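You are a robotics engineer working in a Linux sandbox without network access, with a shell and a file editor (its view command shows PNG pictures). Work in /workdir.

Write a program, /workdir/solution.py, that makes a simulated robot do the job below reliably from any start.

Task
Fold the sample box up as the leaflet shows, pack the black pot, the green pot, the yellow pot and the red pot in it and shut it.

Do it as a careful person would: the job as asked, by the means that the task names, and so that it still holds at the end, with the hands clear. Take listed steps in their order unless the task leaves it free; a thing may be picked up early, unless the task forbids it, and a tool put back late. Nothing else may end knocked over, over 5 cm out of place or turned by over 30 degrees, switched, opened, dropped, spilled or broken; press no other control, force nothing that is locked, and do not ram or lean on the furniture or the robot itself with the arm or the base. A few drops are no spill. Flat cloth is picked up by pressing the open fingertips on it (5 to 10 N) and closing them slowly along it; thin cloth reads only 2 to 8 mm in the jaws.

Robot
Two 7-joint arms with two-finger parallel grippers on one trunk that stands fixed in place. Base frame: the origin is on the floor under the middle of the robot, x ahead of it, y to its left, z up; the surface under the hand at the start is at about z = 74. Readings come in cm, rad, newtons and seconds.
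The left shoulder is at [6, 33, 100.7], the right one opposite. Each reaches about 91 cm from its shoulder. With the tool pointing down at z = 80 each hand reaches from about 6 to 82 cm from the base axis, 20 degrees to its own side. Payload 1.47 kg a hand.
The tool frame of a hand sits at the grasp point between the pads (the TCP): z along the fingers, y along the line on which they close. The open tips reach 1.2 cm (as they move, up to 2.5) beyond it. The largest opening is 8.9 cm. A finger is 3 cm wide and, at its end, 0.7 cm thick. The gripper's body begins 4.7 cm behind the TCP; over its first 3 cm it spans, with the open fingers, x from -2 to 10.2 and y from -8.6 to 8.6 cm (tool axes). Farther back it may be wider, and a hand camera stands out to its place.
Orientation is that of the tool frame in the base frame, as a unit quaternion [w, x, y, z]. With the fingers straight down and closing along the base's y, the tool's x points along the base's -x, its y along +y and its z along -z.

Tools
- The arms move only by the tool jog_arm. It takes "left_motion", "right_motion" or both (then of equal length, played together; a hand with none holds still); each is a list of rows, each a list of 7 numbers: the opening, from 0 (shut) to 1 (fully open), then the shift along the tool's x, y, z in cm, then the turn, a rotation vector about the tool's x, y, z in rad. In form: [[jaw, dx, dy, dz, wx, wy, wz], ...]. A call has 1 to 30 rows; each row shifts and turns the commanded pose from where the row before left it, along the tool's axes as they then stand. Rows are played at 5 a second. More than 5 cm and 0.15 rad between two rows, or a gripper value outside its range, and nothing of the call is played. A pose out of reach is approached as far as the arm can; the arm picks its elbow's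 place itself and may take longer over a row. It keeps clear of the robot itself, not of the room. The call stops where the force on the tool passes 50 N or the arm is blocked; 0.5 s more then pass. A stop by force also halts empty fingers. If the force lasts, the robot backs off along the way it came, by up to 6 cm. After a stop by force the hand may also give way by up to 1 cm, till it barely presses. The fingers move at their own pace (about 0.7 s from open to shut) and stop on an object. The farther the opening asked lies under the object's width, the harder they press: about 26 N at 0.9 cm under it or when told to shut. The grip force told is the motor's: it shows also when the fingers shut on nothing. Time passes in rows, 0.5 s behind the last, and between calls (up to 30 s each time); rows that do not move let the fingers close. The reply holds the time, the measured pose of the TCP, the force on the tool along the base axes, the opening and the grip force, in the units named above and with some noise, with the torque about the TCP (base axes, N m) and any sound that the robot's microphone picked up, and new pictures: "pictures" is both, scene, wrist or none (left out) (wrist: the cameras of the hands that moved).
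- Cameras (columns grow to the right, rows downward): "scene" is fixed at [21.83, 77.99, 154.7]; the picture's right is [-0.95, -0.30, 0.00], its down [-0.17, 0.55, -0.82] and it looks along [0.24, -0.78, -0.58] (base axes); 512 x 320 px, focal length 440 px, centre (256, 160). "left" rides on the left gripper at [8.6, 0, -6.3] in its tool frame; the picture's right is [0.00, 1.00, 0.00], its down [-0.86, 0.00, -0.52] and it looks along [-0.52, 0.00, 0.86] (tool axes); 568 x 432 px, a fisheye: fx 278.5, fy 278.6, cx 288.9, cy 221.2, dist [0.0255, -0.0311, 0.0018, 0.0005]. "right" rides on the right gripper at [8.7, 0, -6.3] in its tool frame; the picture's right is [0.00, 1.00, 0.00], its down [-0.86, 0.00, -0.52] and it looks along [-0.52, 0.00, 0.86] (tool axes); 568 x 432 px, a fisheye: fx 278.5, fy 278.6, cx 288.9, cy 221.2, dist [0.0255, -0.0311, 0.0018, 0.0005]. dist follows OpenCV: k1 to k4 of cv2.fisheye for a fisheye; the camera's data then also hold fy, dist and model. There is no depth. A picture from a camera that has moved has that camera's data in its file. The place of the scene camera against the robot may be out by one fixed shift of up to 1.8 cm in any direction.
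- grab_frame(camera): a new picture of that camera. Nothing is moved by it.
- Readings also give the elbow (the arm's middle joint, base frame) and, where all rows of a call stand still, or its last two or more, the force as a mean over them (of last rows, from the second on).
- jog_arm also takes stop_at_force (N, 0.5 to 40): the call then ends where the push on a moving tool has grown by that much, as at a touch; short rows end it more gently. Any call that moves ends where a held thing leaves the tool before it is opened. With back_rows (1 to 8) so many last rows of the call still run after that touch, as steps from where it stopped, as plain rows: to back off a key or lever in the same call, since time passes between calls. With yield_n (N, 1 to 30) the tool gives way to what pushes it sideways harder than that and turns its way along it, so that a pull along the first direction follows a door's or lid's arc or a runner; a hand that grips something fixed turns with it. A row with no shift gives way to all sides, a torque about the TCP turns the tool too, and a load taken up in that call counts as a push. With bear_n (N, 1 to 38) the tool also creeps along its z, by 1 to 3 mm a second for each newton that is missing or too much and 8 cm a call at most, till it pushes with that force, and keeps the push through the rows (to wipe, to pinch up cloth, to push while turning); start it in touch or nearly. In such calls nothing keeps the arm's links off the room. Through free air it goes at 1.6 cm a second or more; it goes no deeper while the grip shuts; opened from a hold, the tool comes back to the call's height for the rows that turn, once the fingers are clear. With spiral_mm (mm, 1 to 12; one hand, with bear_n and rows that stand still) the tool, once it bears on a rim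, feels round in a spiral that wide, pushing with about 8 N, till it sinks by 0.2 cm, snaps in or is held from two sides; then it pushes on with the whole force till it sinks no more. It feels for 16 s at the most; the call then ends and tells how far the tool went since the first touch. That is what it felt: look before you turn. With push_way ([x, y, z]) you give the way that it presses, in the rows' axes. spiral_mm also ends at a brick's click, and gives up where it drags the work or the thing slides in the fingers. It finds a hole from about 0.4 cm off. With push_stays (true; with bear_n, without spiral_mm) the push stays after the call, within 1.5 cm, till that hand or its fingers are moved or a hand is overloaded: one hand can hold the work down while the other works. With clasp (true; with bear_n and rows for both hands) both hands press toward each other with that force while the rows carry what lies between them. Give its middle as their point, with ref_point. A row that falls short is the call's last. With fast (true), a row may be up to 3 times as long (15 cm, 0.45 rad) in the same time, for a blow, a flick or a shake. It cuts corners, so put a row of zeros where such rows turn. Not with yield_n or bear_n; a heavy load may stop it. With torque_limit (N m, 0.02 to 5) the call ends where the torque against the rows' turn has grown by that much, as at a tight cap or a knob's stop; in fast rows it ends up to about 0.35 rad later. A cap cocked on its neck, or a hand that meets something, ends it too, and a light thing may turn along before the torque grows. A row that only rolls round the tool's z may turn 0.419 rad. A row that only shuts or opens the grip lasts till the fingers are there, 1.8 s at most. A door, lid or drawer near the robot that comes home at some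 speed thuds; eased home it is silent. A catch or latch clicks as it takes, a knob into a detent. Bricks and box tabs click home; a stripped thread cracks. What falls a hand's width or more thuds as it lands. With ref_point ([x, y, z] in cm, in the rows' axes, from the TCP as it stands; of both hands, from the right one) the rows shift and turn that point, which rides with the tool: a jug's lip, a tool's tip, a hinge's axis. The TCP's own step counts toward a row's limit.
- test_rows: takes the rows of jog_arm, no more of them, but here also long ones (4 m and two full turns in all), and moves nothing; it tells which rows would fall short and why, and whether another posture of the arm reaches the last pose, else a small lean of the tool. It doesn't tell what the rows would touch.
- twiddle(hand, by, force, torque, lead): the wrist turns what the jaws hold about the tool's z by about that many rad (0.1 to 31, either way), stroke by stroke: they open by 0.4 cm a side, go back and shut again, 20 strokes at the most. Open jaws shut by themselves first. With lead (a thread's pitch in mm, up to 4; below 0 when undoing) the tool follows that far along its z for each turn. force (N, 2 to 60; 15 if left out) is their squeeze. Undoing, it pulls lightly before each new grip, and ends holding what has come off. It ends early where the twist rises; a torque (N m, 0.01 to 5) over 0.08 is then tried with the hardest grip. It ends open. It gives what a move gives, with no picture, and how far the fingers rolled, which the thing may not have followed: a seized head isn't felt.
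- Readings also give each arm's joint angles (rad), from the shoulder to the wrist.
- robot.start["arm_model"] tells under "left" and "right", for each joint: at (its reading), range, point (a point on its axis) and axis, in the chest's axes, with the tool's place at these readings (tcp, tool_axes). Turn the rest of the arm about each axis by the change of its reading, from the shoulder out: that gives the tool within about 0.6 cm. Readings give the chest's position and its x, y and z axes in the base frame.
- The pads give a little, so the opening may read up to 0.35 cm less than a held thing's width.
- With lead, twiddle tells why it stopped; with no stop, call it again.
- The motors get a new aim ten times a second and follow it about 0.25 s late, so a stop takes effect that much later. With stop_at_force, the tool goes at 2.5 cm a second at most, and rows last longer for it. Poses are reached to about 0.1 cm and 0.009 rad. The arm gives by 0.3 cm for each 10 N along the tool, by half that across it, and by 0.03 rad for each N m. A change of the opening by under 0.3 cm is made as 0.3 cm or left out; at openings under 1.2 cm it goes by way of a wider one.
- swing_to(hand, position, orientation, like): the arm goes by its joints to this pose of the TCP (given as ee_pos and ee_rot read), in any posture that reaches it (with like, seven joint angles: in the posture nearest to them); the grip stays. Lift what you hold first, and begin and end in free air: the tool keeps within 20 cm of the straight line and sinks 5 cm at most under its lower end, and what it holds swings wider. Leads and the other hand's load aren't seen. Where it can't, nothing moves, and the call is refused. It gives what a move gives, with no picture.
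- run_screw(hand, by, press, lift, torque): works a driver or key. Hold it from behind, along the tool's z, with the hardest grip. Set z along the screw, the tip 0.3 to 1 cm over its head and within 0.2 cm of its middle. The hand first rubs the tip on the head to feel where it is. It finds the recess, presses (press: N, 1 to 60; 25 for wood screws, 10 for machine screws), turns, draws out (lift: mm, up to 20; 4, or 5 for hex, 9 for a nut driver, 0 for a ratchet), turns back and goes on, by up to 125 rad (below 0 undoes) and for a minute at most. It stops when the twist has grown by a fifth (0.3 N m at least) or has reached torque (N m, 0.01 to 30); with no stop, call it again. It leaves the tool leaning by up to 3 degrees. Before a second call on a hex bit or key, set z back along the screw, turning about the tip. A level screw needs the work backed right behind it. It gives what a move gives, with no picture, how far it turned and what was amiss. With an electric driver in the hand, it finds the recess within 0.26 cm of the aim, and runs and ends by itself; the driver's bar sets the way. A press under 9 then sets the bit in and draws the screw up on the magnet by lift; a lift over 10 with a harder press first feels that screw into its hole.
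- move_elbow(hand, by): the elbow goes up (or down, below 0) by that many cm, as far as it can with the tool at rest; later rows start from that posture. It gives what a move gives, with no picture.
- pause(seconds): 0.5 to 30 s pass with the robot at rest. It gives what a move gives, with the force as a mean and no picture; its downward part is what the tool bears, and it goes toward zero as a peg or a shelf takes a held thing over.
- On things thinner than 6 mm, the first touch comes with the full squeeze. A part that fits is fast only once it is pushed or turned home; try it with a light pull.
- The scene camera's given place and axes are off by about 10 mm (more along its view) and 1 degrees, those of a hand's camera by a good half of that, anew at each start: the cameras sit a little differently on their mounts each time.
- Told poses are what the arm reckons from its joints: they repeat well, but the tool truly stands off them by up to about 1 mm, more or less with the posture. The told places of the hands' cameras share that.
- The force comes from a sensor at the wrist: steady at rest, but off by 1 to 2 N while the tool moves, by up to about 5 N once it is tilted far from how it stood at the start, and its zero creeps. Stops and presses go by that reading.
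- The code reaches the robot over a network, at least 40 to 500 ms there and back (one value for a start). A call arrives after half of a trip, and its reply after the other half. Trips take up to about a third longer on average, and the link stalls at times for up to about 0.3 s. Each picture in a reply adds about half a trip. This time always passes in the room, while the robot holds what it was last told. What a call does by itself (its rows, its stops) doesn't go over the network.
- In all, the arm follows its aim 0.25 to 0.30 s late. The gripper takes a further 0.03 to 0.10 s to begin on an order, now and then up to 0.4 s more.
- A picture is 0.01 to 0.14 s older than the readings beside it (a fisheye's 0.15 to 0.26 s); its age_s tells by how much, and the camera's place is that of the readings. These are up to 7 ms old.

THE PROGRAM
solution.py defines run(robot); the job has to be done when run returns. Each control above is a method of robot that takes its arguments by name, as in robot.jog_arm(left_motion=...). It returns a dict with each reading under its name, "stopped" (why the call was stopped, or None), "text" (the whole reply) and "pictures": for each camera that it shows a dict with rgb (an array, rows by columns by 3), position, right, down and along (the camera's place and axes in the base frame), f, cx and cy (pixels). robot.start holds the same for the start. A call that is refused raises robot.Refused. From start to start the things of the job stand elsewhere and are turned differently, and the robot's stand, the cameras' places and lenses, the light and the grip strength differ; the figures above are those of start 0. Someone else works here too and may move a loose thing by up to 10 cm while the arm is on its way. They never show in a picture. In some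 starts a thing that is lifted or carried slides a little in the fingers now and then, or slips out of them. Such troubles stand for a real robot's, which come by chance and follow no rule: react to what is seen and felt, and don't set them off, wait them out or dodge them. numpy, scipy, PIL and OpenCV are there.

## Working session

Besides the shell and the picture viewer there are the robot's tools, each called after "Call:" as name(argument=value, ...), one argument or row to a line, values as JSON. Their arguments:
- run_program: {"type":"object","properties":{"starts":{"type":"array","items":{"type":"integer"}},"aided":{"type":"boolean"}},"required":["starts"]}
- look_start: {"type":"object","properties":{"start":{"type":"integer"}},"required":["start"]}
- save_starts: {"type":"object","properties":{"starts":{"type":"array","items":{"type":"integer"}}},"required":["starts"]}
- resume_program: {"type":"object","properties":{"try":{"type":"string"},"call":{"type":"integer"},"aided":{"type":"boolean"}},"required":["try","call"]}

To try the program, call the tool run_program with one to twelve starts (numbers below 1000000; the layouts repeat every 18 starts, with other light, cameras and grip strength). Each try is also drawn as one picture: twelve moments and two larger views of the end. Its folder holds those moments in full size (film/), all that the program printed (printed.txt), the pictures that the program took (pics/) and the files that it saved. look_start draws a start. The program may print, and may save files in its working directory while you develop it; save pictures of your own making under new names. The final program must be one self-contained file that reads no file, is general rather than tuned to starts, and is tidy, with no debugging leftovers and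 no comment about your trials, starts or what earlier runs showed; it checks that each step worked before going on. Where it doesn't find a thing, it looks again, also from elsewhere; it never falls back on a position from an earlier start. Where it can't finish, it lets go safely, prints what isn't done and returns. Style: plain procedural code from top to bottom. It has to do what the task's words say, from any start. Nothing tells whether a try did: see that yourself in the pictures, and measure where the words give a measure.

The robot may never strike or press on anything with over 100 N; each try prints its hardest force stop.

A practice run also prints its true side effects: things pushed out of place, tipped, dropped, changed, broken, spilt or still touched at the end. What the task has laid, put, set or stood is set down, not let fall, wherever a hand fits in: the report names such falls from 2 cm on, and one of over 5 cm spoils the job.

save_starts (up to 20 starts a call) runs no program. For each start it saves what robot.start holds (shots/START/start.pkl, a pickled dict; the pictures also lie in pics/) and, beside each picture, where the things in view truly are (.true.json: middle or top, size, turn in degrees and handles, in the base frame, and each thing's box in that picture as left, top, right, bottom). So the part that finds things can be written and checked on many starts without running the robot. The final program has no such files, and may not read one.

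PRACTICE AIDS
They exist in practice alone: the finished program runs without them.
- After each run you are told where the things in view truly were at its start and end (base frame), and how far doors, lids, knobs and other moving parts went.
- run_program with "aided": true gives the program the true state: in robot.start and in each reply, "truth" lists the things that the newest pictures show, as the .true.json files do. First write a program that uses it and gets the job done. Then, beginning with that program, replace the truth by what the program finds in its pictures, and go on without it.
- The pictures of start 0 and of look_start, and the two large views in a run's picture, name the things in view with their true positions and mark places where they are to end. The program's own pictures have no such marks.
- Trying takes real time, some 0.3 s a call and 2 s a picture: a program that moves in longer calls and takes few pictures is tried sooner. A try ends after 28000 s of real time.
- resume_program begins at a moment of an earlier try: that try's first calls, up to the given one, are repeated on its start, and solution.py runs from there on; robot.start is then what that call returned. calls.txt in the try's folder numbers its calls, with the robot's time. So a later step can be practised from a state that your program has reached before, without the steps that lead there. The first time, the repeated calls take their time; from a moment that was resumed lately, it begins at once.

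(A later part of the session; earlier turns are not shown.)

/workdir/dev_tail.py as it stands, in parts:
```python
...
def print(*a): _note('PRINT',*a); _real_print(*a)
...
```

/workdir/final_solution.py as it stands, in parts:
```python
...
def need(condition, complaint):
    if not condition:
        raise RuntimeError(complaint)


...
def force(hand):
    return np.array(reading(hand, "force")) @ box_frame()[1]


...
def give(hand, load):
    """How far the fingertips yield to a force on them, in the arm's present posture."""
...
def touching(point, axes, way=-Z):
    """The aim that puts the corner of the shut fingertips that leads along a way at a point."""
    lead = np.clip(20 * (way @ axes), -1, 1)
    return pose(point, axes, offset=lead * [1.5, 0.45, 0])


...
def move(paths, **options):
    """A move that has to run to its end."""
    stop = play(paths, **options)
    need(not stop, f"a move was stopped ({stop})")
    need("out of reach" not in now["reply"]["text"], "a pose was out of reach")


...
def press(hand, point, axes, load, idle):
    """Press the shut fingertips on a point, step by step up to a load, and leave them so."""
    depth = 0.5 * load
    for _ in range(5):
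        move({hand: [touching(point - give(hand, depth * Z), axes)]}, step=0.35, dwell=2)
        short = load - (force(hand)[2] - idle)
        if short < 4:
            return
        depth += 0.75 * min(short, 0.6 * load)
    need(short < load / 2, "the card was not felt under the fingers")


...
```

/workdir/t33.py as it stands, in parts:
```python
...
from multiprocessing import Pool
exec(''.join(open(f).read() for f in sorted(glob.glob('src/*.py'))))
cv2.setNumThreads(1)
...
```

Call:
resume_program(
  try="084_start517",
  call=70,
)

```text
start 517: the program ran to its end; ended at 119 s after 0 calls; force stops 1, the hardest at 51 N; side effects: sb box is still touched; picture: runs/086_start517/film.png
truly, at the start (base frame, cm): sample box middle [36.3, -13.9, 74.1], turned -162.0 degrees; black pot middle [43.8, 9.2, 75.2], turned 62.0 degrees; sample box inside top [36.4, -14.0, 74.3], turned -162.0 degrees; green pot middle [50.7, 16.6, 75.2], turned 127.0 degrees; yellow pot middle [57.4, -2.9, 75.2], turned -96.0 degrees; red pot middle [56.7, -14.2, 75.2], turned 106.0 degrees; sample box back wall middle [39.9, -24.5, 74.1], turned to -0.0 degrees (shut 90.0, open 0.0); sample box left back ear middle [50.0, -21.1, 74.1], turned to 0.0 degrees (shut 90.0, open 0.0); sample box inner wall middle [31.0, 2.2, 74.1], turned to -0.0 degrees (shut 90.0, open 0.0); sample box left front ear middle [42.9, 0.2, 74.1], turned to -0.0 degrees (shut 90.0, open 0.0); sample box wall top middle [31.9, -0.5, 74.1], turned to -0.0 degrees (shut 90.0, open 0.0); sample box left side middle [46.5, -10.5, 74.1], turned to -0.0 degrees (shut 90.0, open 0.0); sample box right back ear middle [29.7, -27.8, 74.1], turned to 0.0 degrees (shut 90.0, open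 0.0); sample box lid middle [43.3, -34.7, 74.1], turned to 0.0 degrees (shut 90.0, open 0.0); sample box front wall middle [32.8, -3.2, 74.1], turned to -0.0 degrees (shut 90.0, open 0.0); sample box right side middle [26.2, -17.2, 74.1], turned to -0.0 degrees (shut 90.0, open 0.0)
truly, at the end (base frame, cm): sample box middle [36.3, -13.9, 74.1], turned -162.0 degrees; black pot middle [50.9, 24.1, 75.2], turned 62.0 degrees; sample box inside top [36.4, -14.0, 74.3], turned -162.0 degrees; green pot middle [55.8, 17.0, 75.2], turned 127.0 degrees; yellow pot middle [57.4, -2.9, 75.2], turned -96.0 degrees; red pot middle [56.7, -14.2, 75.2], turned 106.0 degrees; sample box right side middle [26.2, -17.2, 74.2], turned to 0.1 degrees (shut 90.0, open 0.0); sample box back wall middle [39.9, -24.5, 74.2], turned to 0.1 degrees (shut 90.0, open 0.0); sample box right back ear middle [29.7, -27.8, 74.2], turned to 0.1 degrees (shut 90.0, open 0.0); sample box front wall middle [32.8, -3.2, 74.2], turned to 0.0 degrees (shut 90.0, open 0.0); sample box left side middle [46.5, -10.5, 74.2], turned to 0.1 degrees (shut 90.0, open 0.0); sample box right front ear middle [22.6, -6.6, 74.2], turned to 0.0 degrees (shut 90.0, open 0.0); sample box wall top middle [31.9, -0.5, 74.2], turned to -0.0 degrees (shut 90.0, open 0.0); sample box left back ear middle [50.0, -21.1, 74.2], turned to 0.1 degrees (shut 90.0, open 0.0); sample box left front ear middle [42.9, 0.2, 74.2], turned to 0.0 degrees (shut 90.0, open 0.0); sample box inner wall middle [31.0, 2.2, 74.2], turned to -0.0 degrees (shut 90.0, open 0.0)
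truly, parts that move: sample box back wall turns from 90 (shut) to 0 (open) degrees: -0 at the start, -0 to 0.1 on the way, 0.1 at the end; sample box left back ear turns from 90 (shut) to 0 (open) degrees: 0 at the start, 0 to 0.1 on the way, 0.1 at the end; sample box inner wall turns from 90 (shut) to 0 (open) degrees: -0 at the start, -0 to -0 on the way, -0 at the end; sample box left front ear turns from 90 (shut) to 0 (open) degrees: -0 at the start, -0 to -0 on the way, 0 at the end; sample box wall top turns from 90 (shut) to 0 (open) degrees: -0 at the start, -0 to -0 on the way, -0 at the end; sample box left side turns from 90 (shut) to 0 (open) degrees: -0 at the start, -0 to 0.1 on the way, 0.1 at the end; sample box right back ear turns from 90 (shut) to 0 (open) degrees: 0 at the start, 0 to 0.1 on the way, 0.1 at the end; sample box lid turns from 90 (shut) to 0 (open) degrees: 0 at the start, -0.1 to 0 on the way, -0.1 at the end
None
left_ee_pos [48.96, -9.65, 87.46]
left_force [0.1, -0.4, 0.3]
right_ee_pos [34.11, -16.23, 77.06]
right_force [-1.7, -0.7, 6.3]
right_moment [-0.1, -0.03, -0.02]
right_joint angles [1.904, -0.162, -1.532, 2.758, 0.489, 0.428, -1.967]
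```

```bash
cd /workdir; cp final_solution.py solution.py; cmp solution.py runs/084_start517/solution.py && echo restored; ls runs | tail -4
```

```text
restored
084_start88812
084_start999331
085_start517
086_start517
```

```bash
cd /workdir; sed -n 160,176p solution.py; sed -n 636,676p solution.py; sed -n 1264,1343p solution.py; for d in runs/083_* runs/084_*; do python3 - "$d" <<'EOF'
import sys
d=sys.argv[1]
L=[l.split() for l in open(d+'/calls.txt') if l[0].isdigit()]
t=[float(l[1]) for l in L]; n=[l[3] for l in L]
# durations round the first long pause
k=next(i for i,x in enumerate(n) if x=='pause')
j=k
while n[j]!='grab_frame': j-=1
print(d[-12:], ' '.join(f'{t[i]-t[i-1]:.1f}' for i in range(j+1,k)))
EOF
done
```

```text
    now["aim"][hand] = (*tool_pose(hand), now["aim"][hand][2])


def finger_reach(opening):
    """How far the fingertips stand out beyond the TCP."""
    return np.sqrt(5.5 ** 2 - ((opening - 1.8) / 2) ** 2) - 2.98


def tip(hand):
    position, axes = tool_pose(hand)
    return to_box(position + axes[:, 2] * finger_reach(min(reading(hand, "grip_width"), FULL_OPENING)))


def force(hand):
    return np.array(reading(hand, "force")) @ box_frame()[1]




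def feel_table():
    """Take the table's height from a touch on the floor of the blank."""
    hand = arm(FRONT)
    go_to_lookouts(-2, -10, 4)
    travel({hand: [pose([0, -4, 15], stance()), pose([0, -4, 3], stance())]})
    need(play({hand: [pose([0, -4, -3], stance())]}, step=0.25, stop_at_force=4), "the table was not felt")
    now["table"] += tip(hand)[2] - CARD
    travel({hand: [shifted(hand, 15 * Z)]})


def survey_views(x, y, z, camera, lean):
    middle = (now["place"][0], np.clip(now["place"][1], -8, 8), 0)
    travel({arm(end): [pose([x, y * end, z], stance(camera * end, lean), place=middle)] for end in (LID, FRONT)})
    return snap(*HANDS)


def survey():
    """Find the blank, the table's height and near edge, and how the cameras sit on the hands."""
    stand_off()
    for x in (0, -6, 5, 0):
        views = survey_views(x, 20, 28, 90, 0)
        place, match = search_box(views, range(-180, 180, 5))
        if match < 0.35:
            continue
        now["mirror"] = 1 if cos(place[2]) > 0 else -1
        now["place"] = np.array([place[0], place[1], (place[2] + 90) % 180 - 90])
        views += survey_views(8, 16, 22, 0, -25)
        feel_table()
        views += survey_views(0, 16, 13, 45, 0)
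        now["mounts"] = {hand: np.zeros(6) for hand in HANDS}
        count, share = fit_box(views, calibrate=True)
        if count > 500 and share > 0.9:
            now["bare table"] = find_table(views)
            now["edge"] = MAP_X[np.argmax(now["bare table"].sum(axis=1) * CELL > 15), 0]
            now["pots"] = find_pots(views)
            return
    need(False, "the blank was not found")


# -------------------------------------------------------------------- the job

def let_go():
    """Free the hands of what they hold and lift them, the one that pins the card last."""
    for hand in HANDS:
        take_stock(hand)
    if now["holding"] and reading(now["holding"], "grip_width") > 3.4:
        set_down(now["holding"])
    now["holding"] = None
    for hand in sorted(HANDS, key=lambda hand: force(hand)[2]):
        if reading(hand, "grip_width") > 0.1:
            play({hand: [shifted(hand, opening=6.5)]}, dwell=3)
        play({hand: [shifted(hand, max(0.0, 11 - tip(hand)[2]) * Z)]}, step=2)


def attempt(step, *arguments):
    """Try a step once; tell whether it ran to its end."""
    try:
        step(*arguments)
        return True
    except (RuntimeError, now["robot"].Refused) as trouble:
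        print(f"{step.__name__}: {trouble}")
        let_go()
        return False


def work(goals, step, *arguments):
    """Repeat a step until the pictures show the folds named in goals at about these angles."""
    for tries in range(5):
        if not well_placed() or in_the_way(now["place"]):
            make_room()
        ran = attempt(step, *arguments)
        look(list(goals))
        if (ran or tries) and all(now["angles"][name] >= angle - 1.5 * tries for name, angle in goals.items()):
            return
    need(False, f"could not fold the {', '.join(goals)}")


def find_blank():
    need(attempt(survey) or attempt(survey), "the blank was not found")
    look()


def fold_walls():
    for side in (-1, 1) if now["place"][0] > NEAREST_BOX + 3 else (1, -1):
        work({f"{SIDES[side]} side": 84.5}, fold_side, side)
    for end in (LID, FRONT):
        work({f"{name} {ENDS[end]} ear": 75 for name in SIDES.values()}, fold_ears, end)
    work({"front wall": 85, "inner wall": 85}, fold_front)


def fold_lid():
    for side, name in SIDES.items():
        work({f"{name} wing": 89}, fold_wing, side)
    work({"flap": 52}, fold_flap)
    work({"back wall": 20}, raise_lid)


def shut_box():
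    look(["back wall", "lid"])
    work({"back wall": 84, "lid": 84}, shut_lid)


def run(robot):
    now.update(robot=robot, reply=robot.start, clicks=0, holding=None, table=74.0, mirror=1,
               place=np.array(AHEAD), angles=dict.fromkeys(PANELS, 0.0),
               mounts={hand: np.zeros(6) for hand in HANDS})
    now["arm model"] = robot.start["arm_model"]
    now["aim"] = {hand: (*tool_pose(hand), 0.0) for hand in HANDS}
    stages = [find_blank, fold_walls, fold_lid, pack_pots, shut_box]
    for done, stage in enumerate(stages):
        try:
            stage()
        except Exception as trouble:
            print(f"Gave up: {trouble}")
            print("Not done:", ", ".join(left.__name__.replace("_", " ") for left in stages[done:]))
            with suppress(robot.Refused):
                let_go()
            return
    print("The box is folded, packed and shut.")
083_start504 3.4 2.4 4.0 2.6 1.8 2.6 2.8 2.1 2.2 1.6 6.5 1.4 4.6 3.8
083_start505 2.6 3.6 3.9 2.7 1.8 2.5 2.7 2.0 2.2 1.5 6.5 1.4 4.5 3.8
083_start506 3.2 2.3 3.9 2.9 1.9 1.5 2.5 3.5 1.8 2.2 1.5 6.3 1.3 4.5 3.7
083_start507 3.0 3.7 4.3 2.9 1.9 2.8 3.1 1.6 2.3 2.4 1.8 6.6 1.7 4.8 4.1
083_start508 2.4 3.4 3.8 2.7 1.6 1.2 2.4 2.8 1.2 1.8 2.0 1.5 6.2 1.2 4.4 3.7
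083_start509 3.1 2.2 3.8 2.6 1.8 1.1 2.5 2.5 1.8 2.8 1.4 6.2 1.2 4.4 3.6
083_start510 2.7 2.4 4.0 2.8 1.7 1.5 2.5 2.8 2.0 2.2 1.5 6.4 1.4 4.5 3.8
083_start511 3.0 1.6 3.8 4.2 3.0 2.0 1.6 2.8 2.9 2.2 2.4 1.7 6.6 1.8 4.8 4.0
083_start512 3.1 2.2 3.9 2.7 1.8 1.5 2.5 2.7 1.8 2.1 1.5 6.3 1.4 4.5 3.7
083_start513 2.9 2.2 3.8 2.6 1.8 1.4 2.4 2.6 1.8 2.0 1.4 6.2 1.2 4.5 3.6
083_start514 3.1 2.4 4.0 2.7 1.8 1.3 2.6 2.8 2.0 2.1 1.6 6.4 1.5 4.6 3.7
083_start515 3.1 2.3 3.8 2.5 1.6 2.4 2.7 1.8 2.1 1.4 6.3 1.2 4.5 3.6
4_start23457 2.9 3.7 4.1 2.7 1.6 1.6 2.6 2.9 2.1 2.3 1.7 6.5 1.6 4.7 3.9
_start314159 3.6 2.7 4.2 3.0 2.2 1.8 2.8 3.0 2.2 2.4 1.8 6.6 1.7 4.8 4.0
084_start516 2.6 3.6 3.9 2.7 1.7 2.5 2.7 1.4 1.9 2.1 1.5 6.3 1.3 4.6 3.7
084_start517 2.5 3.4 3.9 2.3 2.4 2.7 1.9 2.1 1.4 6.3 2.1 4.4 3.7
084_start518 3.3 2.3 3.9 2.7 1.8 1.5 2.6 2.7 2.0 2.1 1.5 6.4 1.3 4.6 3.7
084_start519 2.4 3.4 3.9 2.4 1.5 2.4 2.7 1.3 1.9 2.0 1.5 6.2 1.3 4.4 3.7
084_start520 3.3 2.4 4.1 2.9 2.0 1.4 2.6 2.8 2.0 2.2 1.7 6.4 1.6 4.7 3.8
084_start521 3.6 2.2 3.9 2.4 1.7 1.2 2.5 2.6 1.3 1.8 2.1 1.4 6.3 2.0 4.5 3.6
_start650003 3.8 2.7 4.3 3.1 2.3 1.6 2.9 3.3 2.2 2.5 1.8 6.7 1.7 4.9 4.2
84_start7001 3.9 2.5 4.0 2.7 1.9 1.6 2.7 2.9 2.0 2.3 1.6 6.5 1.6 3.1 2.9 1.4 2.1 2.2 1.7 6.5 1.4 4.7 3.9
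4_start88812 3.6 2.5 4.2 2.7 2.0 1.5 2.8 2.9 1.5 2.2 2.3 1.8 6.5 1.7 4.8 4.0
_start999331 2.6 3.4 3.9 2.7 1.9 1.3 2.5 2.8 1.9 2.1 1.5 6.3 1.3 4.5 3.7
```

```bash
cd /workdir; cat > solution.py <<'EOF'
def run(robot):
    s = robot.start
    print(s["stopped"])
    for k in ("left_ee_pos", "left_ee_rot", "left_force", "right_ee_pos", "right_ee_rot", "right_force", "right_moment", "right_joint angles"):
        print(k, s.get(k))
EOF
```

```text
(no output)
```

Call:
resume_program(
  try="084_start517",
  call=83,
)

```text
start 517: the program ran to its end; ended at 143 s after 0 calls; force stops 1, the hardest at 51 N; side effects: sb box is still touched; picture: runs/087_start517/film.png
truly, at the start (base frame, cm): sample box middle [36.3, -13.9, 74.1], turned -162.0 degrees; black pot middle [43.8, 9.2, 75.2], turned 62.0 degrees; sample box inside top [36.4, -14.0, 74.3], turned -162.0 degrees; green pot middle [50.7, 16.6, 75.2], turned 127.0 degrees; yellow pot middle [57.4, -2.9, 75.2], turned -96.0 degrees; red pot middle [56.7, -14.2, 75.2], turned 106.0 degrees; sample box back wall middle [39.9, -24.5, 74.1], turned to -0.0 degrees (shut 90.0, open 0.0); sample box left back ear middle [50.0, -21.1, 74.1], turned to 0.0 degrees (shut 90.0, open 0.0); sample box inner wall middle [31.0, 2.2, 74.1], turned to -0.0 degrees (shut 90.0, open 0.0); sample box left front ear middle [42.9, 0.2, 74.1], turned to -0.0 degrees (shut 90.0, open 0.0); sample box wall top middle [31.9, -0.5, 74.1], turned to -0.0 degrees (shut 90.0, open 0.0); sample box left side middle [46.5, -10.5, 74.1], turned to -0.0 degrees (shut 90.0, open 0.0); sample box right back ear middle [29.7, -27.8, 74.1], turned to 0.0 degrees (shut 90.0, open 0.0); sample box lid middle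 [43.3, -34.7, 74.1], turned to 0.0 degrees (shut 90.0, open 0.0); sample box front wall middle [32.8, -3.2, 74.1], turned to -0.0 degrees (shut 90.0, open 0.0); sample box right side middle [26.2, -17.2, 74.1], turned to -0.0 degrees (shut 90.0, open 0.0)
truly, at the end (base frame, cm): sample box middle [36.3, -13.9, 74.1], turned -162.0 degrees; black pot middle [50.9, 24.1, 75.2], turned 62.0 degrees; sample box inside top [36.4, -14.0, 74.3], turned -162.0 degrees; green pot middle [55.8, 17.0, 75.2], turned 127.0 degrees; yellow pot middle [57.4, -2.9, 75.2], turned -96.0 degrees; red pot middle [56.7, -14.2, 75.2], turned 106.0 degrees; sample box left side middle [46.5, -10.5, 74.2], turned to 0.1 degrees (shut 90.0, open 0.0); sample box right side middle [26.2, -17.2, 74.1], turned to 0.1 degrees (shut 90.0, open 0.0); sample box back wall middle [39.9, -24.5, 74.1], turned to 0.1 degrees (shut 90.0, open 0.0); sample box left front ear middle [43.0, 0.2, 74.2], turned to 0.0 degrees (shut 90.0, open 0.0); sample box left back ear middle [50.0, -21.1, 74.2], turned to 0.1 degrees (shut 90.0, open 0.0); sample box right back ear middle [29.7, -27.8, 74.2], turned to 0.1 degrees (shut 90.0, open 0.0); sample box front wall middle [32.8, -3.2, 74.2], turned to 0.0 degrees (shut 90.0, open 0.0); sample box right front ear middle [22.6, -6.6, 74.2], turned to 0.0 degrees (shut 90.0, open 0.0); sample box wall top middle [31.9, -0.5, 74.2], turned to -0.0 degrees (shut 90.0, open 0.0); sample box inner wall middle [31.0, 2.2, 74.2], turned to -0.0 degrees (shut 90.0, open 0.0)
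truly, parts that move: sample box back wall turns from 90 (shut) to 0 (open) degrees: -0 at the start, -0 to 0.1 on the way, 0.1 at the end; sample box left back ear turns from 90 (shut) to 0 (open) degrees: 0 at the start, 0 to 0.1 on the way, 0.1 at the end; sample box inner wall turns from 90 (shut) to 0 (open) degrees: -0 at the start, -0 to -0 on the way, -0 at the end; sample box left front ear turns from 90 (shut) to 0 (open) degrees: -0 at the start, -0 to -0 on the way, 0 at the end; sample box wall top turns from 90 (shut) to 0 (open) degrees: -0 at the start, -0 to -0 on the way, -0 at the end; sample box left side turns from 90 (shut) to 0 (open) degrees: -0 at the start, -0 to 0.1 on the way, 0.1 at the end; sample box right back ear turns from 90 (shut) to 0 (open) degrees: 0 at the start, 0 to 0.1 on the way, 0.1 at the end; sample box lid turns from 90 (shut) to 0 (open) degrees: 0 at the start, -0.1 to 0 on the way, -0.1 at the end
None
left_ee_pos [48.89, -9.6, 78.66]
left_ee_rot [0.0, 0.987, 0.16, -0.001]
left_force [0.2, -0.6, 0.2]
right_ee_pos [33.73, -16.22, 77.02]
right_ee_rot [-0.151, 0.576, 0.797, 0.1]
right_force [-14.7, -5.4, 42.3]
right_moment [-0.41, 0.28, -0.1]
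right_joint angles [1.888, -0.157, -1.515, 2.763, 0.513, 0.431, -1.988]
```

Call:
resume_program(
  try="084_start517",
  call=68,
)

```text
start 517: the program ran to its end; ended at 116 s after 0 calls; force stops 0; side effects: none; picture: runs/088_start517/film.png
truly, at the start (base frame, cm): sample box middle [36.3, -13.9, 74.1], turned -162.0 degrees; black pot middle [43.8, 9.2, 75.2], turned 62.0 degrees; sample box inside top [36.4, -14.0, 74.3], turned -162.0 degrees; green pot middle [50.7, 16.6, 75.2], turned 127.0 degrees; yellow pot middle [57.4, -2.9, 75.2], turned -96.0 degrees; red pot middle [56.7, -14.2, 75.2], turned 106.0 degrees; sample box back wall middle [39.9, -24.5, 74.1], turned to -0.0 degrees (shut 90.0, open 0.0); sample box left back ear middle [50.0, -21.1, 74.1], turned to 0.0 degrees (shut 90.0, open 0.0); sample box inner wall middle [31.0, 2.2, 74.1], turned to -0.0 degrees (shut 90.0, open 0.0); sample box left front ear middle [42.9, 0.2, 74.1], turned to -0.0 degrees (shut 90.0, open 0.0); sample box wall top middle [31.9, -0.5, 74.1], turned to -0.0 degrees (shut 90.0, open 0.0); sample box left side middle [46.5, -10.5, 74.1], turned to -0.0 degrees (shut 90.0, open 0.0); sample box right back ear middle [29.7, -27.8, 74.1], turned to 0.0 degrees (shut 90.0, open 0.0); sample box lid middle [43.3, -34.7, 74.1], turned to 0.0 degrees (shut 90.0, open 0.0); sample box front wall middle [32.8, -3.2, 74.1], turned to -0.0 degrees (shut 90.0, open 0.0); sample box right side middle [26.2, -17.2, 74.1], turned to -0.0 degrees (shut 90.0, open 0.0)
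truly, at the end (base frame, cm): sample box middle [36.3, -13.9, 74.1], turned -162.0 degrees; black pot middle [50.9, 24.1, 75.2], turned 62.0 degrees; sample box inside top [36.4, -14.0, 74.3], turned -162.0 degrees; green pot middle [55.8, 17.0, 75.2], turned 127.0 degrees; yellow pot middle [57.4, -2.9, 75.2], turned -96.0 degrees; red pot middle [56.7, -14.2, 75.2], turned 106.0 degrees; sample box left side middle [46.5, -10.5, 74.1], turned to 0.0 degrees (shut 90.0, open 0.0); sample box right side middle [26.2, -17.3, 74.1], turned to 0.0 degrees (shut 90.0, open 0.0); sample box back wall middle [39.9, -24.5, 74.1], turned to 0.0 degrees (shut 90.0, open 0.0); sample box left back ear middle [50.0, -21.1, 74.2], turned to 0.0 degrees (shut 90.0, open 0.0); sample box left front ear middle [42.9, 0.2, 74.2], turned to 0.0 degrees (shut 90.0, open 0.0); sample box right back ear middle [29.7, -27.8, 74.2], turned to 0.0 degrees (shut 90.0, open 0.0); sample box front wall middle [32.8, -3.2, 74.2], turned to 0.0 degrees (shut 90.0, open 0.0); sample box right front ear middle [22.6, -6.6, 74.2], turned to 0.0 degrees (shut 90.0, open 0.0); sample box wall top middle [31.9, -0.5, 74.2], turned to -0.0 degrees (shut 90.0, open 0.0); sample box inner wall middle [31.0, 2.2, 74.2], turned to -0.0 degrees (shut 90.0, open 0.0)
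truly, parts that move: sample box back wall turns from 90 (shut) to 0 (open) degrees: -0 at the start, -0 to -0 on the way, 0 at the end; sample box left back ear turns from 90 (shut) to 0 (open) degrees: 0 at the start, 0 to 0 on the way, 0 at the end; sample box inner wall turns from 90 (shut) to 0 (open) degrees: -0 at the start, -0 to -0 on the way, -0 at the end; sample box left front ear turns from 90 (shut) to 0 (open) degrees: -0 at the start, -0 to -0 on the way, 0 at the end; sample box wall top turns from 90 (shut) to 0 (open) degrees: -0 at the start, -0 to -0 on the way, -0 at the end; sample box left side turns from 90 (shut) to 0 (open) degrees: -0 at the start, -0 to -0 on the way, 0 at the end; sample box right back ear turns from 90 (shut) to 0 (open) degrees: 0 at the start, 0 to 0 on the way, 0 at the end; sample box lid turns from 90 (shut) to 0 (open) degrees: 0 at the start, 0 to 0 on the way, -0 at the end
None
left_ee_pos [48.98, -9.67, 78.59]
left_ee_rot [0.001, 0.987, 0.159, 0.0]
left_force [0.1, -0.3, 0.4]
right_ee_pos [34.09, -16.13, 78.27]
right_ee_rot [-0.146, 0.575, 0.798, 0.108]
right_force [-0.3, 0.1, -0.1]
right_moment [-0.01, -0.05, 0.0]
right_joint angles [1.651, -0.211, -1.299, 2.777, 0.389, 0.433, -1.892]
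```

Call:
resume_program(
  try="084_start517",
  call=17,
)

```text
start 517: the program ran to its end; ended at 32 s after 0 calls; force stops 0; side effects: none; picture: runs/089_start517/film.png
truly, at the start (base frame, cm): sample box middle [36.3, -13.9, 74.1], turned -162.0 degrees; black pot middle [43.8, 9.2, 75.2], turned 62.0 degrees; sample box inside top [36.4, -14.0, 74.3], turned -162.0 degrees; green pot middle [50.7, 16.6, 75.2], turned 127.0 degrees; yellow pot middle [57.4, -2.9, 75.2], turned -96.0 degrees; red pot middle [56.7, -14.2, 75.2], turned 106.0 degrees; sample box back wall middle [39.9, -24.5, 74.1], turned to -0.0 degrees (shut 90.0, open 0.0); sample box left back ear middle [50.0, -21.1, 74.1], turned to 0.0 degrees (shut 90.0, open 0.0); sample box inner wall middle [31.0, 2.2, 74.1], turned to -0.0 degrees (shut 90.0, open 0.0); sample box left front ear middle [42.9, 0.2, 74.1], turned to -0.0 degrees (shut 90.0, open 0.0); sample box wall top middle [31.9, -0.5, 74.1], turned to -0.0 degrees (shut 90.0, open 0.0); sample box left side middle [46.5, -10.5, 74.1], turned to -0.0 degrees (shut 90.0, open 0.0); sample box right back ear middle [29.7, -27.8, 74.1], turned to 0.0 degrees (shut 90.0, open 0.0); sample box lid middle [43.3, -34.7, 74.1], turned to 0.0 degrees (shut 90.0, open 0.0); sample box front wall middle [32.8, -3.2, 74.1], turned to -0.0 degrees (shut 90.0, open 0.0); sample box right side middle [26.2, -17.2, 74.1], turned to -0.0 degrees (shut 90.0, open 0.0)
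truly, at the end (base frame, cm): sample box middle [36.3, -13.9, 74.1], turned -162.0 degrees; black pot middle [43.8, 9.2, 75.2], turned 62.0 degrees; sample box inside top [36.4, -14.0, 74.3], turned -162.0 degrees; green pot middle [50.7, 16.6, 75.2], turned 127.0 degrees; yellow pot middle [57.4, -2.9, 75.2], turned -96.0 degrees; red pot middle [56.7, -14.2, 75.2], turned 106.0 degrees; sample box front wall middle [32.8, -3.2, 74.2], turned to 0.0 degrees (shut 90.0, open 0.0); sample box wall top middle [31.9, -0.5, 74.2], turned to -0.0 degrees (shut 90.0, open 0.0); sample box right side middle [26.2, -17.3, 74.1], turned to 0.0 degrees (shut 90.0, open 0.0); sample box left side middle [46.5, -10.5, 74.1], turned to 0.0 degrees (shut 90.0, open 0.0); sample box lid middle [43.3, -34.7, 74.1], turned to -0.0 degrees (shut 90.0, open 0.0); sample box right front ear middle [22.6, -6.6, 74.2], turned to 0.0 degrees (shut 90.0, open 0.0); sample box inner wall middle [31.0, 2.2, 74.2], turned to -0.0 degrees (shut 90.0, open 0.0); sample box left front ear middle [42.9, 0.2, 74.2], turned to 0.0 degrees (shut 90.0, open 0.0); sample box right lid wing middle [34.2, -38.0, 74.1], turned to 0.0 degrees (shut 90.0, open 0.0); sample box lid flap middle [46.5, -44.4, 74.1], turned to -0.0 degrees (shut 90.0, open 0.0)
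truly, parts that move: sample box back wall turns from 90 (shut) to 0 (open) degrees: -0 at the start, -0 to -0 on the way, 0 at the end; sample box left back ear turns from 90 (shut) to 0 (open) degrees: 0 at the start, 0 to 0 on the way, 0 at the end; sample box inner wall turns from 90 (shut) to 0 (open) degrees: -0 at the start, -0 to -0 on the way, -0 at the end; sample box left front ear turns from 90 (shut) to 0 (open) degrees: -0 at the start, -0 to -0 on the way, 0 at the end; sample box wall top turns from 90 (shut) to 0 (open) degrees: -0 at the start, -0 to -0 on the way, -0 at the end; sample box left side turns from 90 (shut) to 0 (open) degrees: -0 at the start, -0 to -0 on the way, 0 at the end; sample box right back ear turns from 90 (shut) to 0 (open) degrees: 0 at the start, 0 to 0 on the way, 0 at the end; sample box lid turns from 90 (shut) to 0 (open) degrees: 0 at the start, 0 to 0 on the way, -0 at the end
None
left_ee_pos [34.59, -9.78, 91.7]
left_ee_rot [0.002, 0.985, 0.172, -0.002]
left_force [0.1, -0.3, 0.3]
right_ee_pos [41.93, -36.88, 95.43]
right_ee_rot [-0.016, 0.981, 0.172, 0.088]
right_force [0.1, 0.1, 0.0]
right_moment [0.0, 0.02, 0.01]
right_joint angles [0.344, -0.531, -0.463, 2.571, -0.195, 0.897, -0.318]
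```

```bash
cd /workdir; cp final_solution.py solution.py; cmp solution.py runs/084_start517/solution.py && echo restored
```

```text
restored
```

```bash
cd /workdir; grep -n "press(\|hold_down(" solution.py; python3 - <<'EOF'
old='''    depth = 0.5 * load
    for _ in range(5):
        move({hand: [touching(point - give(hand, depth * Z), axes)]}, step=0.35, dwell=2)
        short = load - (force(hand)[2] - idle)
        if short < 4:
            return
        depth += 0.75 * min(short, 0.6 * load)
    need(short < load / 2, "the card was not felt under the fingers")
'''
new='''    asked = min(0.5 * load, 13.0)
    for _ in range(6):
        move({hand: [touching(point - give(hand, asked * Z), axes)]}, step=0.35, dwell=2)
        felt = force(hand)[2] - idle
        if felt > load - 4:
            return
        asked += 0.75 * min(load - felt, 0.6 * load) * asked / max(asked, felt)
    need(felt > load / 2, "the card was not felt under the fingers")
'''
import glob,shutil,os
n=0
for f in glob.glob('src/*.py'):
    s=open(f).read()
    if old in s:
        open(f,'w').write(s.replace(old,new)); n+=1
print(n)
EOF
cat src/*.py > solution.py; diff solution.py final_solution.py; python3 -c "import ast;ast.parse(open('solution.py').read())"; rm -rf src_v9; cp -r src src_v9
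```

```text
565:        with suppress(now["robot"].Refused):
686:def press(hand, point, axes, load, idle):
698:def hold_down(holder, x, y, axes, others, load=25.0):
702:    press(holder, point, axes, load, force(holder)[2])
707:    hold_down(arm(end), 0, 4 * end, stance(90 * end, 0, 20 * end), {}, 30)
787:        hold_down(arm(-end), *holding, {hand: start}, HOLD_PUSH)
792:        hold_down(arm(-end), *holding, {hand: start}, HOLD_PUSH)
941:        press(helper, top, axes, load, idle)
992:    hold_down(arm(FRONT), 0, -1, stance(-90, 0, -15), {})
1340:            with suppress(robot.Refused):
1
688,692c688,692
<     asked = min(0.5 * load, 13.0)
<     for _ in range(6):
<         move({hand: [touching(point - give(hand, asked * Z), axes)]}, step=0.35, dwell=2)
<         felt = force(hand)[2] - idle
<         if felt > load - 4:
---
>     depth = 0.5 * load
>     for _ in range(5):
>         move({hand: [touching(point - give(hand, depth * Z), axes)]}, step=0.35, dwell=2)
>         short = load - (force(hand)[2] - idle)
>         if short < 4:
694,695c694,695
<         asked += 0.75 * min(load - felt, 0.6 * load) * asked / max(asked, felt)
<     need(felt > load / 2, "the card was not felt under the fingers")
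---
>         depth += 0.75 * min(short, 0.6 * load)
>     need(short < load / 2, "the card was not felt under the fingers")
```

```bash
cd /workdir; sed -n 919,961p solution.py
```

```text
def pinch_front(hand):
    """Pinch the doubled wall flat at its foot; the jaws rise as they shut, to draw the tabs off the floor."""
    position, axes, _ = astride_front(270)
    for _ in range(3):
        strokes = [(0, 2.4), (0.1, 1.9), (0.2, 1.4), (0.4, 0.3)]
        squeeze({hand: [(position + rise * Z, axes, opening) for rise, opening in strokes]}, dwell=3)
        if reading(hand, "grip_width") < 1.12:
            return
        squeeze({hand: [shifted(hand, opening=2.4)]}, dwell=2)
    need(False, "the doubled wall could not be pinched flat")


def lock_front(hand, helper):
    """While one hand keeps the wall pinched, the other presses its tabs into the floor's slots."""
    top, axes = np.array([-6, -8.3, 5.5]), stance(90, -12)
    move({helper: [shifted(helper, 7 * Z), touching([-6, 0, 7.2], axes), touching(top + 1.6 * Z, axes)]}, dwell=2)
    move({helper: [touching(top + 0.7 * Z, axes)]}, step=1, dwell=2)
    idle = force(helper)[2]
    for load in (28, 32, 34, 36):
        latched = now["clicks"] >= 2
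        press(helper, top, axes, load, idle)
        if latched:
            break
        for opening in (1.3, 0.7):
            squeeze({hand: [shifted(hand, opening=opening)]}, dwell=4)
    move({hand: [shifted(hand, opening=4.0)]}, dwell=3)
    move({helper: [touching(top + 1.6 * Z, axes), touching([-6, 0, 7.2], axes), touching([-6, 4, 11], axes)]})
    move({hand: [shifted(hand, 9 * Z, 7.0)]})


def fold_front():
    hand, helper = arm(FRONT), arm(LID)
    hold_floor(LID)
    if now["angles"]["front wall"] < 30:
        raise_front(hand)
    roll_front(hand)
    pinch_front(hand)
    lock_front(hand, helper)
    need(now["clicks"] >= 2, "the tabs did not click home")
    front_stands_at(90, 90, 90)
```

Call:
run_program(
  starts=[517,535,522,523,524,525,526,527,528,529,530,531],
)

```text
start 517: the program ran to its end; ended at 936 s after 387 calls; force stops 0; side effects: none; picture: runs/090_start517/film.png
truly, at the start (base frame, cm): sample box middle [36.3, -13.9, 74.1], turned -162.0 degrees; black pot middle [43.8, 9.2, 75.2], turned 62.0 degrees; sample box inside top [36.4, -14.0, 74.3], turned -162.0 degrees; green pot middle [50.7, 16.6, 75.2], turned 127.0 degrees; yellow pot middle [57.4, -2.9, 75.2], turned -96.0 degrees; red pot middle [56.7, -14.2, 75.2], turned 106.0 degrees; sample box back wall middle [39.9, -24.5, 74.1], turned to -0.0 degrees (shut 90.0, open 0.0); sample box left back ear middle [50.0, -21.1, 74.1], turned to 0.0 degrees (shut 90.0, open 0.0); sample box inner wall middle [31.0, 2.2, 74.1], turned to -0.0 degrees (shut 90.0, open 0.0); sample box left front ear middle [42.9, 0.2, 74.1], turned to -0.0 degrees (shut 90.0, open 0.0); sample box wall top middle [31.9, -0.5, 74.1], turned to -0.0 degrees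 (shut 90.0, open 0.0); sample box left side middle [46.5, -10.5, 74.1], turned to -0.0 degrees (shut 90.0, open 0.0); sample box right back ear middle [29.7, -27.8, 74.1], turned to 0.0 degrees (shut 90.0, open 0.0); sample box lid middle [43.3, -34.7, 74.1], turned to 0.0 degrees (shut 90.0, open 0.0); sample box front wall middle [32.8, -3.2, 74.1], turned to -0.0 degrees (shut 90.0, open 0.0); sample box right side middle [26.2, -17.2, 74.1], turned to -0.0 degrees (shut 90.0, open 0.0)
truly, at the end (base frame, cm): sample box inside top [39.9, 4.0, 74.3], turned -179.0 degrees; sample box wall top middle [39.8, 12.5, 79.3], turned to 87.6 degrees (shut 90.0, open 0.0); sample box front wall middle [39.8, 12.8, 76.7], turned to 89.4 degrees (shut 90.0, open 0.0); sample box inner wall middle [39.8, 12.1, 76.8], turned to 91.5 degrees (shut 90.0, open 0.0); sample box lid flap middle [39.8, 11.7, 76.5], turned to 85.1 degrees (shut 90.0, open 0.0); sample box lid middle [39.9, 3.4, 78.9], turned to 94.6 degrees (shut 90.0, open 0.0); sample box right lid wing middle [32.4, 3.6, 76.9], turned to 95.5 degrees (shut 90.0, open 0.0); sample box right side middle [31.8, 4.0, 76.7], turned to 89.7 degrees (shut 90.0, open 0.0); sample box left lid wing middle [47.5, 3.8, 76.9], turned to 92.6 degrees (shut 90.0, open 0.0); sample box left side middle [48.1, 4.3, 76.7], turned to 89.7 degrees (shut 90.0, open 0.0); sample box back wall middle [40.1, -4.6, 76.7], turned to 87.7 degrees (shut 90.0, open 0.0); sample box leaflet middle [73.5, -4.1, 87.3], turned -93.0 degrees
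truly, parts that move: sample box back wall turns from 90 (shut) to 0 (open) degrees: -0 at the start, -1.1 to 90.5 on the way, 87.7 at the end; sample box left back ear turns from 90 (shut) to 0 (open) degrees: 0 at the start, -27.3 to 163.3 on the way, 91 at the end; sample box inner wall turns from 90 (shut) to 0 (open) degrees: -0 at the start, -0 to 127.2 on the way, 91.5 at the end; sample box left front ear turns from 90 (shut) to 0 (open) degrees: -0 at the start, -27.3 to 161.4 on the way, 89.6 at the end; sample box wall top turns from 90 (shut) to 0 (open) degrees: -0 at the start, -0.1 to 89.5 on the way, 87.6 at the end; sample box left side turns from 90 (shut) to 0 (open) degrees: -0 at the start, -0 to 146 on the way, 89.7 at the end; sample box right back ear turns from 90 (shut) to 0 (open) degrees: 0 at the start, -17.3 to 163.3 on the way, 91.1 at the end; sample box lid turns from 90 (shut) to 0 (open) degrees: 0 at the start, -1.6 to 94.6 on the way, 94.6 at the end
The box is folded, packed and shut.

start 535: the program ran to its end; ended at 897 s after 379 calls; force stops 0; side effects: none; picture: runs/090_start535/film.png
truly, at the start (base frame, cm): sample box middle [36.3, -13.9, 74.1], turned -162.0 degrees; black pot middle [43.8, 9.2, 75.2], turned 62.0 degrees; sample box inside top [36.4, -14.0, 74.3], turned -162.0 degrees; green pot middle [50.7, 16.6, 75.2], turned 127.0 degrees; yellow pot middle [57.4, -2.9, 75.2], turned -96.0 degrees; red pot middle [56.7, -14.2, 75.2], turned 106.0 degrees; sample box left lid wing middle [52.6, -31.9, 74.1], turned to 0.0 degrees (shut 90.0, open 0.0); sample box left back ear middle [50.0, -21.1, 74.1], turned to 0.0 degrees (shut 90.0, open 0.0); sample box lid middle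 [43.3, -34.7, 74.1], turned to 0.0 degrees (shut 90.0, open 0.0); sample box back wall middle [39.9, -24.5, 74.1], turned to -0.0 degrees (shut 90.0, open 0.0); sample box left side middle [46.5, -10.5, 74.1], turned to -0.0 degrees (shut 90.0, open 0.0); sample box lid flap middle [46.5, -44.4, 74.1], turned to 0.0 degrees (shut 90.0, open 0.0); sample box left front ear middle [42.9, 0.2, 74.1], turned to -0.0 degrees (shut 90.0, open 0.0); sample box leaflet middle [73.5, -4.1, 87.3], turned -93.0 degrees; sample box right lid wing middle [34.2, -38.0, 74.1], turned to 0.0 degrees (shut 90.0, open 0.0); sample box inner wall middle [31.0, 2.2, 74.1], turned to -0.0 degrees (shut 90.0, open 0.0)
truly, at the end (base frame, cm): sample box inside top [39.8, 3.7, 74.3], turned -180.0 degrees; sample box wall top middle [39.8, 12.2, 79.3], turned to 86.5 degrees (shut 90.0, open 0.0); sample box front wall middle [39.8, 12.6, 76.7], turned to 89.4 degrees (shut 90.0, open 0.0); sample box inner wall middle [39.8, 11.9, 76.8], turned to 92.7 degrees (shut 90.0, open 0.0); sample box lid flap middle [39.8, 11.4, 76.5], turned to 85.2 degrees (shut 90.0, open 0.0); sample box lid middle [39.8, 3.2, 78.9], turned to 94.6 degrees (shut 90.0, open 0.0); sample box right lid wing middle [32.3, 3.4, 76.9], turned to 94.5 degrees (shut 90.0, open 0.0); sample box right side middle [31.7, 3.8, 76.7], turned to 89.7 degrees (shut 90.0, open 0.0); sample box left lid wing middle [47.4, 3.5, 76.9], turned to 94.0 degrees (shut 90.0, open 0.0); sample box left side middle [48.0, 3.9, 76.7], turned to 89.7 degrees (shut 90.0, open 0.0); sample box back wall middle [39.9, -4.9, 76.7], turned to 87.7 degrees (shut 90.0, open 0.0); sample box leaflet middle [73.5, -4.1, 87.3], turned -93.0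 degrees
truly, parts that move: sample box left lid wing turns from 90 (shut) to 0 (open) degrees: 0 at the start, 0 to 163.9 on the way, 94 at the end; sample box left back ear turns from 90 (shut) to 0 (open) degrees: 0 at the start, -26.4 to 162.9 on the way, 90.6 at the end; sample box lid turns from 90 (shut) to 0 (open) degrees: 0 at the start, -1.1 to 94.6 on the way, 94.6 at the end; sample box back wall turns from 90 (shut) to 0 (open) degrees: -0 at the start, -1.2 to 90.5 on the way, 87.7 at the end; sample box left side turns from 90 (shut) to 0 (open) degrees: -0 at the start, -0 to 145.7 on the way, 89.7 at the end; sample box lid flap turns from 90 (shut) to 0 (open) degrees: 0 at the start, 0 to 122.8 on the way, 85.2 at the end; sample box left front ear turns from 90 (shut) to 0 (open) degrees: -0 at the start, -26.5 to 163.6 on the way, 89.6 at the end; sample box right lid wing turns from 90 (shut) to 0 (open) degrees: 0 at the start, -0.1 to 164.9 on the way, 94.5 at the end
The box is folded, packed and shut.

start 522: the program ran to its end; ended at 928 s after 365 calls; force stops 0; side effects: none; picture: runs/090_start522/film.png
truly, at the start (base frame, cm): sample box middle [45.7, -18.5, 74.1], turned -165.0 degrees; black pot middle [66.4, -24.6, 75.2], turned 146.0 degrees; sample box inside top [45.8, -18.6, 74.3], turned -165.0 degrees; green pot middle [64.5, 5.4, 75.2], turned -21.0 degrees; yellow pot middle [66.0, -0.9, 75.2], turned -92.0 degrees; red pot middle [62.6, -13.9, 75.2], turned -84.0 degrees; sample box back wall middle [48.7, -29.3, 74.1], turned to -0.0 degrees (shut 90.0, open 0.0); sample box inner wall middle [41.3, -2.1, 74.1], turned to -0.0 degrees (shut 90.0, open 0.0); sample box lid middle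 [51.5, -39.6, 74.1], turned to 0.0 degrees (shut 90.0, open 0.0); sample box left lid wing middle [60.9, -37.4, 74.1], turned to 0.0 degrees (shut 90.0, open 0.0); sample box left back ear middle [59.0, -26.5, 74.1], turned to 0.0 degrees (shut 90.0, open 0.0); sample box wall top middle [42.0, -4.8, 74.1], turned to -0.0 degrees (shut 90.0, open 0.0); sample box left front ear middle [53.1, -4.8, 74.1], turned to -0.0 degrees (shut 90.0, open 0.0); sample box front wall middle [42.8, -7.6, 74.1], turned to -0.0 degrees (shut 90.0, open 0.0); sample box right lid wing middle [42.2, -42.5, 74.1], turned to 0.0 degrees (shut 90.0, open 0.0); sample box right back ear middle [38.3, -32.0, 74.1], turned to 0.0 degrees (shut 90.0, open 0.0)
truly, at the end (base frame, cm): sample box inside top [44.1, 6.1, 74.3], turned -179.0 degrees; sample box wall top middle [44.0, 14.7, 79.3], turned to 87.9 degrees (shut 90.0, open 0.0); sample box front wall middle [44.0, 15.0, 76.7], turned to 89.4 degrees (shut 90.0, open 0.0); sample box inner wall middle [44.0, 14.3, 76.8], turned to 91.3 degrees (shut 90.0, open 0.0); sample box lid flap middle [44.0, 13.8, 76.5], turned to 85.1 degrees (shut 90.0, open 0.0); sample box lid middle [44.1, 5.6, 78.9], turned to 94.6 degrees (shut 90.0, open 0.0); sample box right lid wing middle [36.5, 5.8, 76.9], turned to 94.8 degrees (shut 90.0, open 0.0); sample box right side middle [35.9, 6.2, 76.7], turned to 89.7 degrees (shut 90.0, open 0.0); sample box left lid wing middle [51.6, 5.9, 76.9], turned to 94.2 degrees (shut 90.0, open 0.0); sample box left side middle [52.2, 6.4, 76.7], turned to 89.7 degrees (shut 90.0, open 0.0); sample box back wall middle [44.2, -2.5, 76.7], turned to 87.7 degrees (shut 90.0, open 0.0)
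truly, parts that move: sample box back wall turns from 90 (shut) to 0 (open) degrees: -0 at the start, -0.7 to 90.5 on the way, 87.7 at the end; sample box inner wall turns from 90 (shut) to 0 (open) degrees: -0 at the start, -0 to 131 on the way, 91.3 at the end; sample box lid turns from 90 (shut) to 0 (open) degrees: 0 at the start, -0.3 to 94.6 on the way, 94.6 at the end; sample box left lid wing turns from 90 (shut) to 0 (open) degrees: 0 at the start, 0 to 163.6 on the way, 94.2 at the end; sample box left back ear turns from 90 (shut) to 0 (open) degrees: 0 at the start, -26.8 to 162.8 on the way, 90.9 at the end; sample box wall top turns from 90 (shut) to 0 (open) degrees: -0 at the start, -0 to 89.7 on the way, 87.9 at the end; sample box left front ear turns from 90 (shut) to 0 (open) degrees: -0 at the start, -26.8 to 160.1 on the way, 89.6 at the end; sample box front wall turns from 90 (shut) to 0 (open) degrees: -0 at the start, -0.1 to 90.6 on the way, 89.4 at the end
The box is folded, packed and shut.

start 523: the program ran to its end; ended at 1024 s after 420 calls; force stops 0; side effects: none; picture: runs/090_start523/film.png
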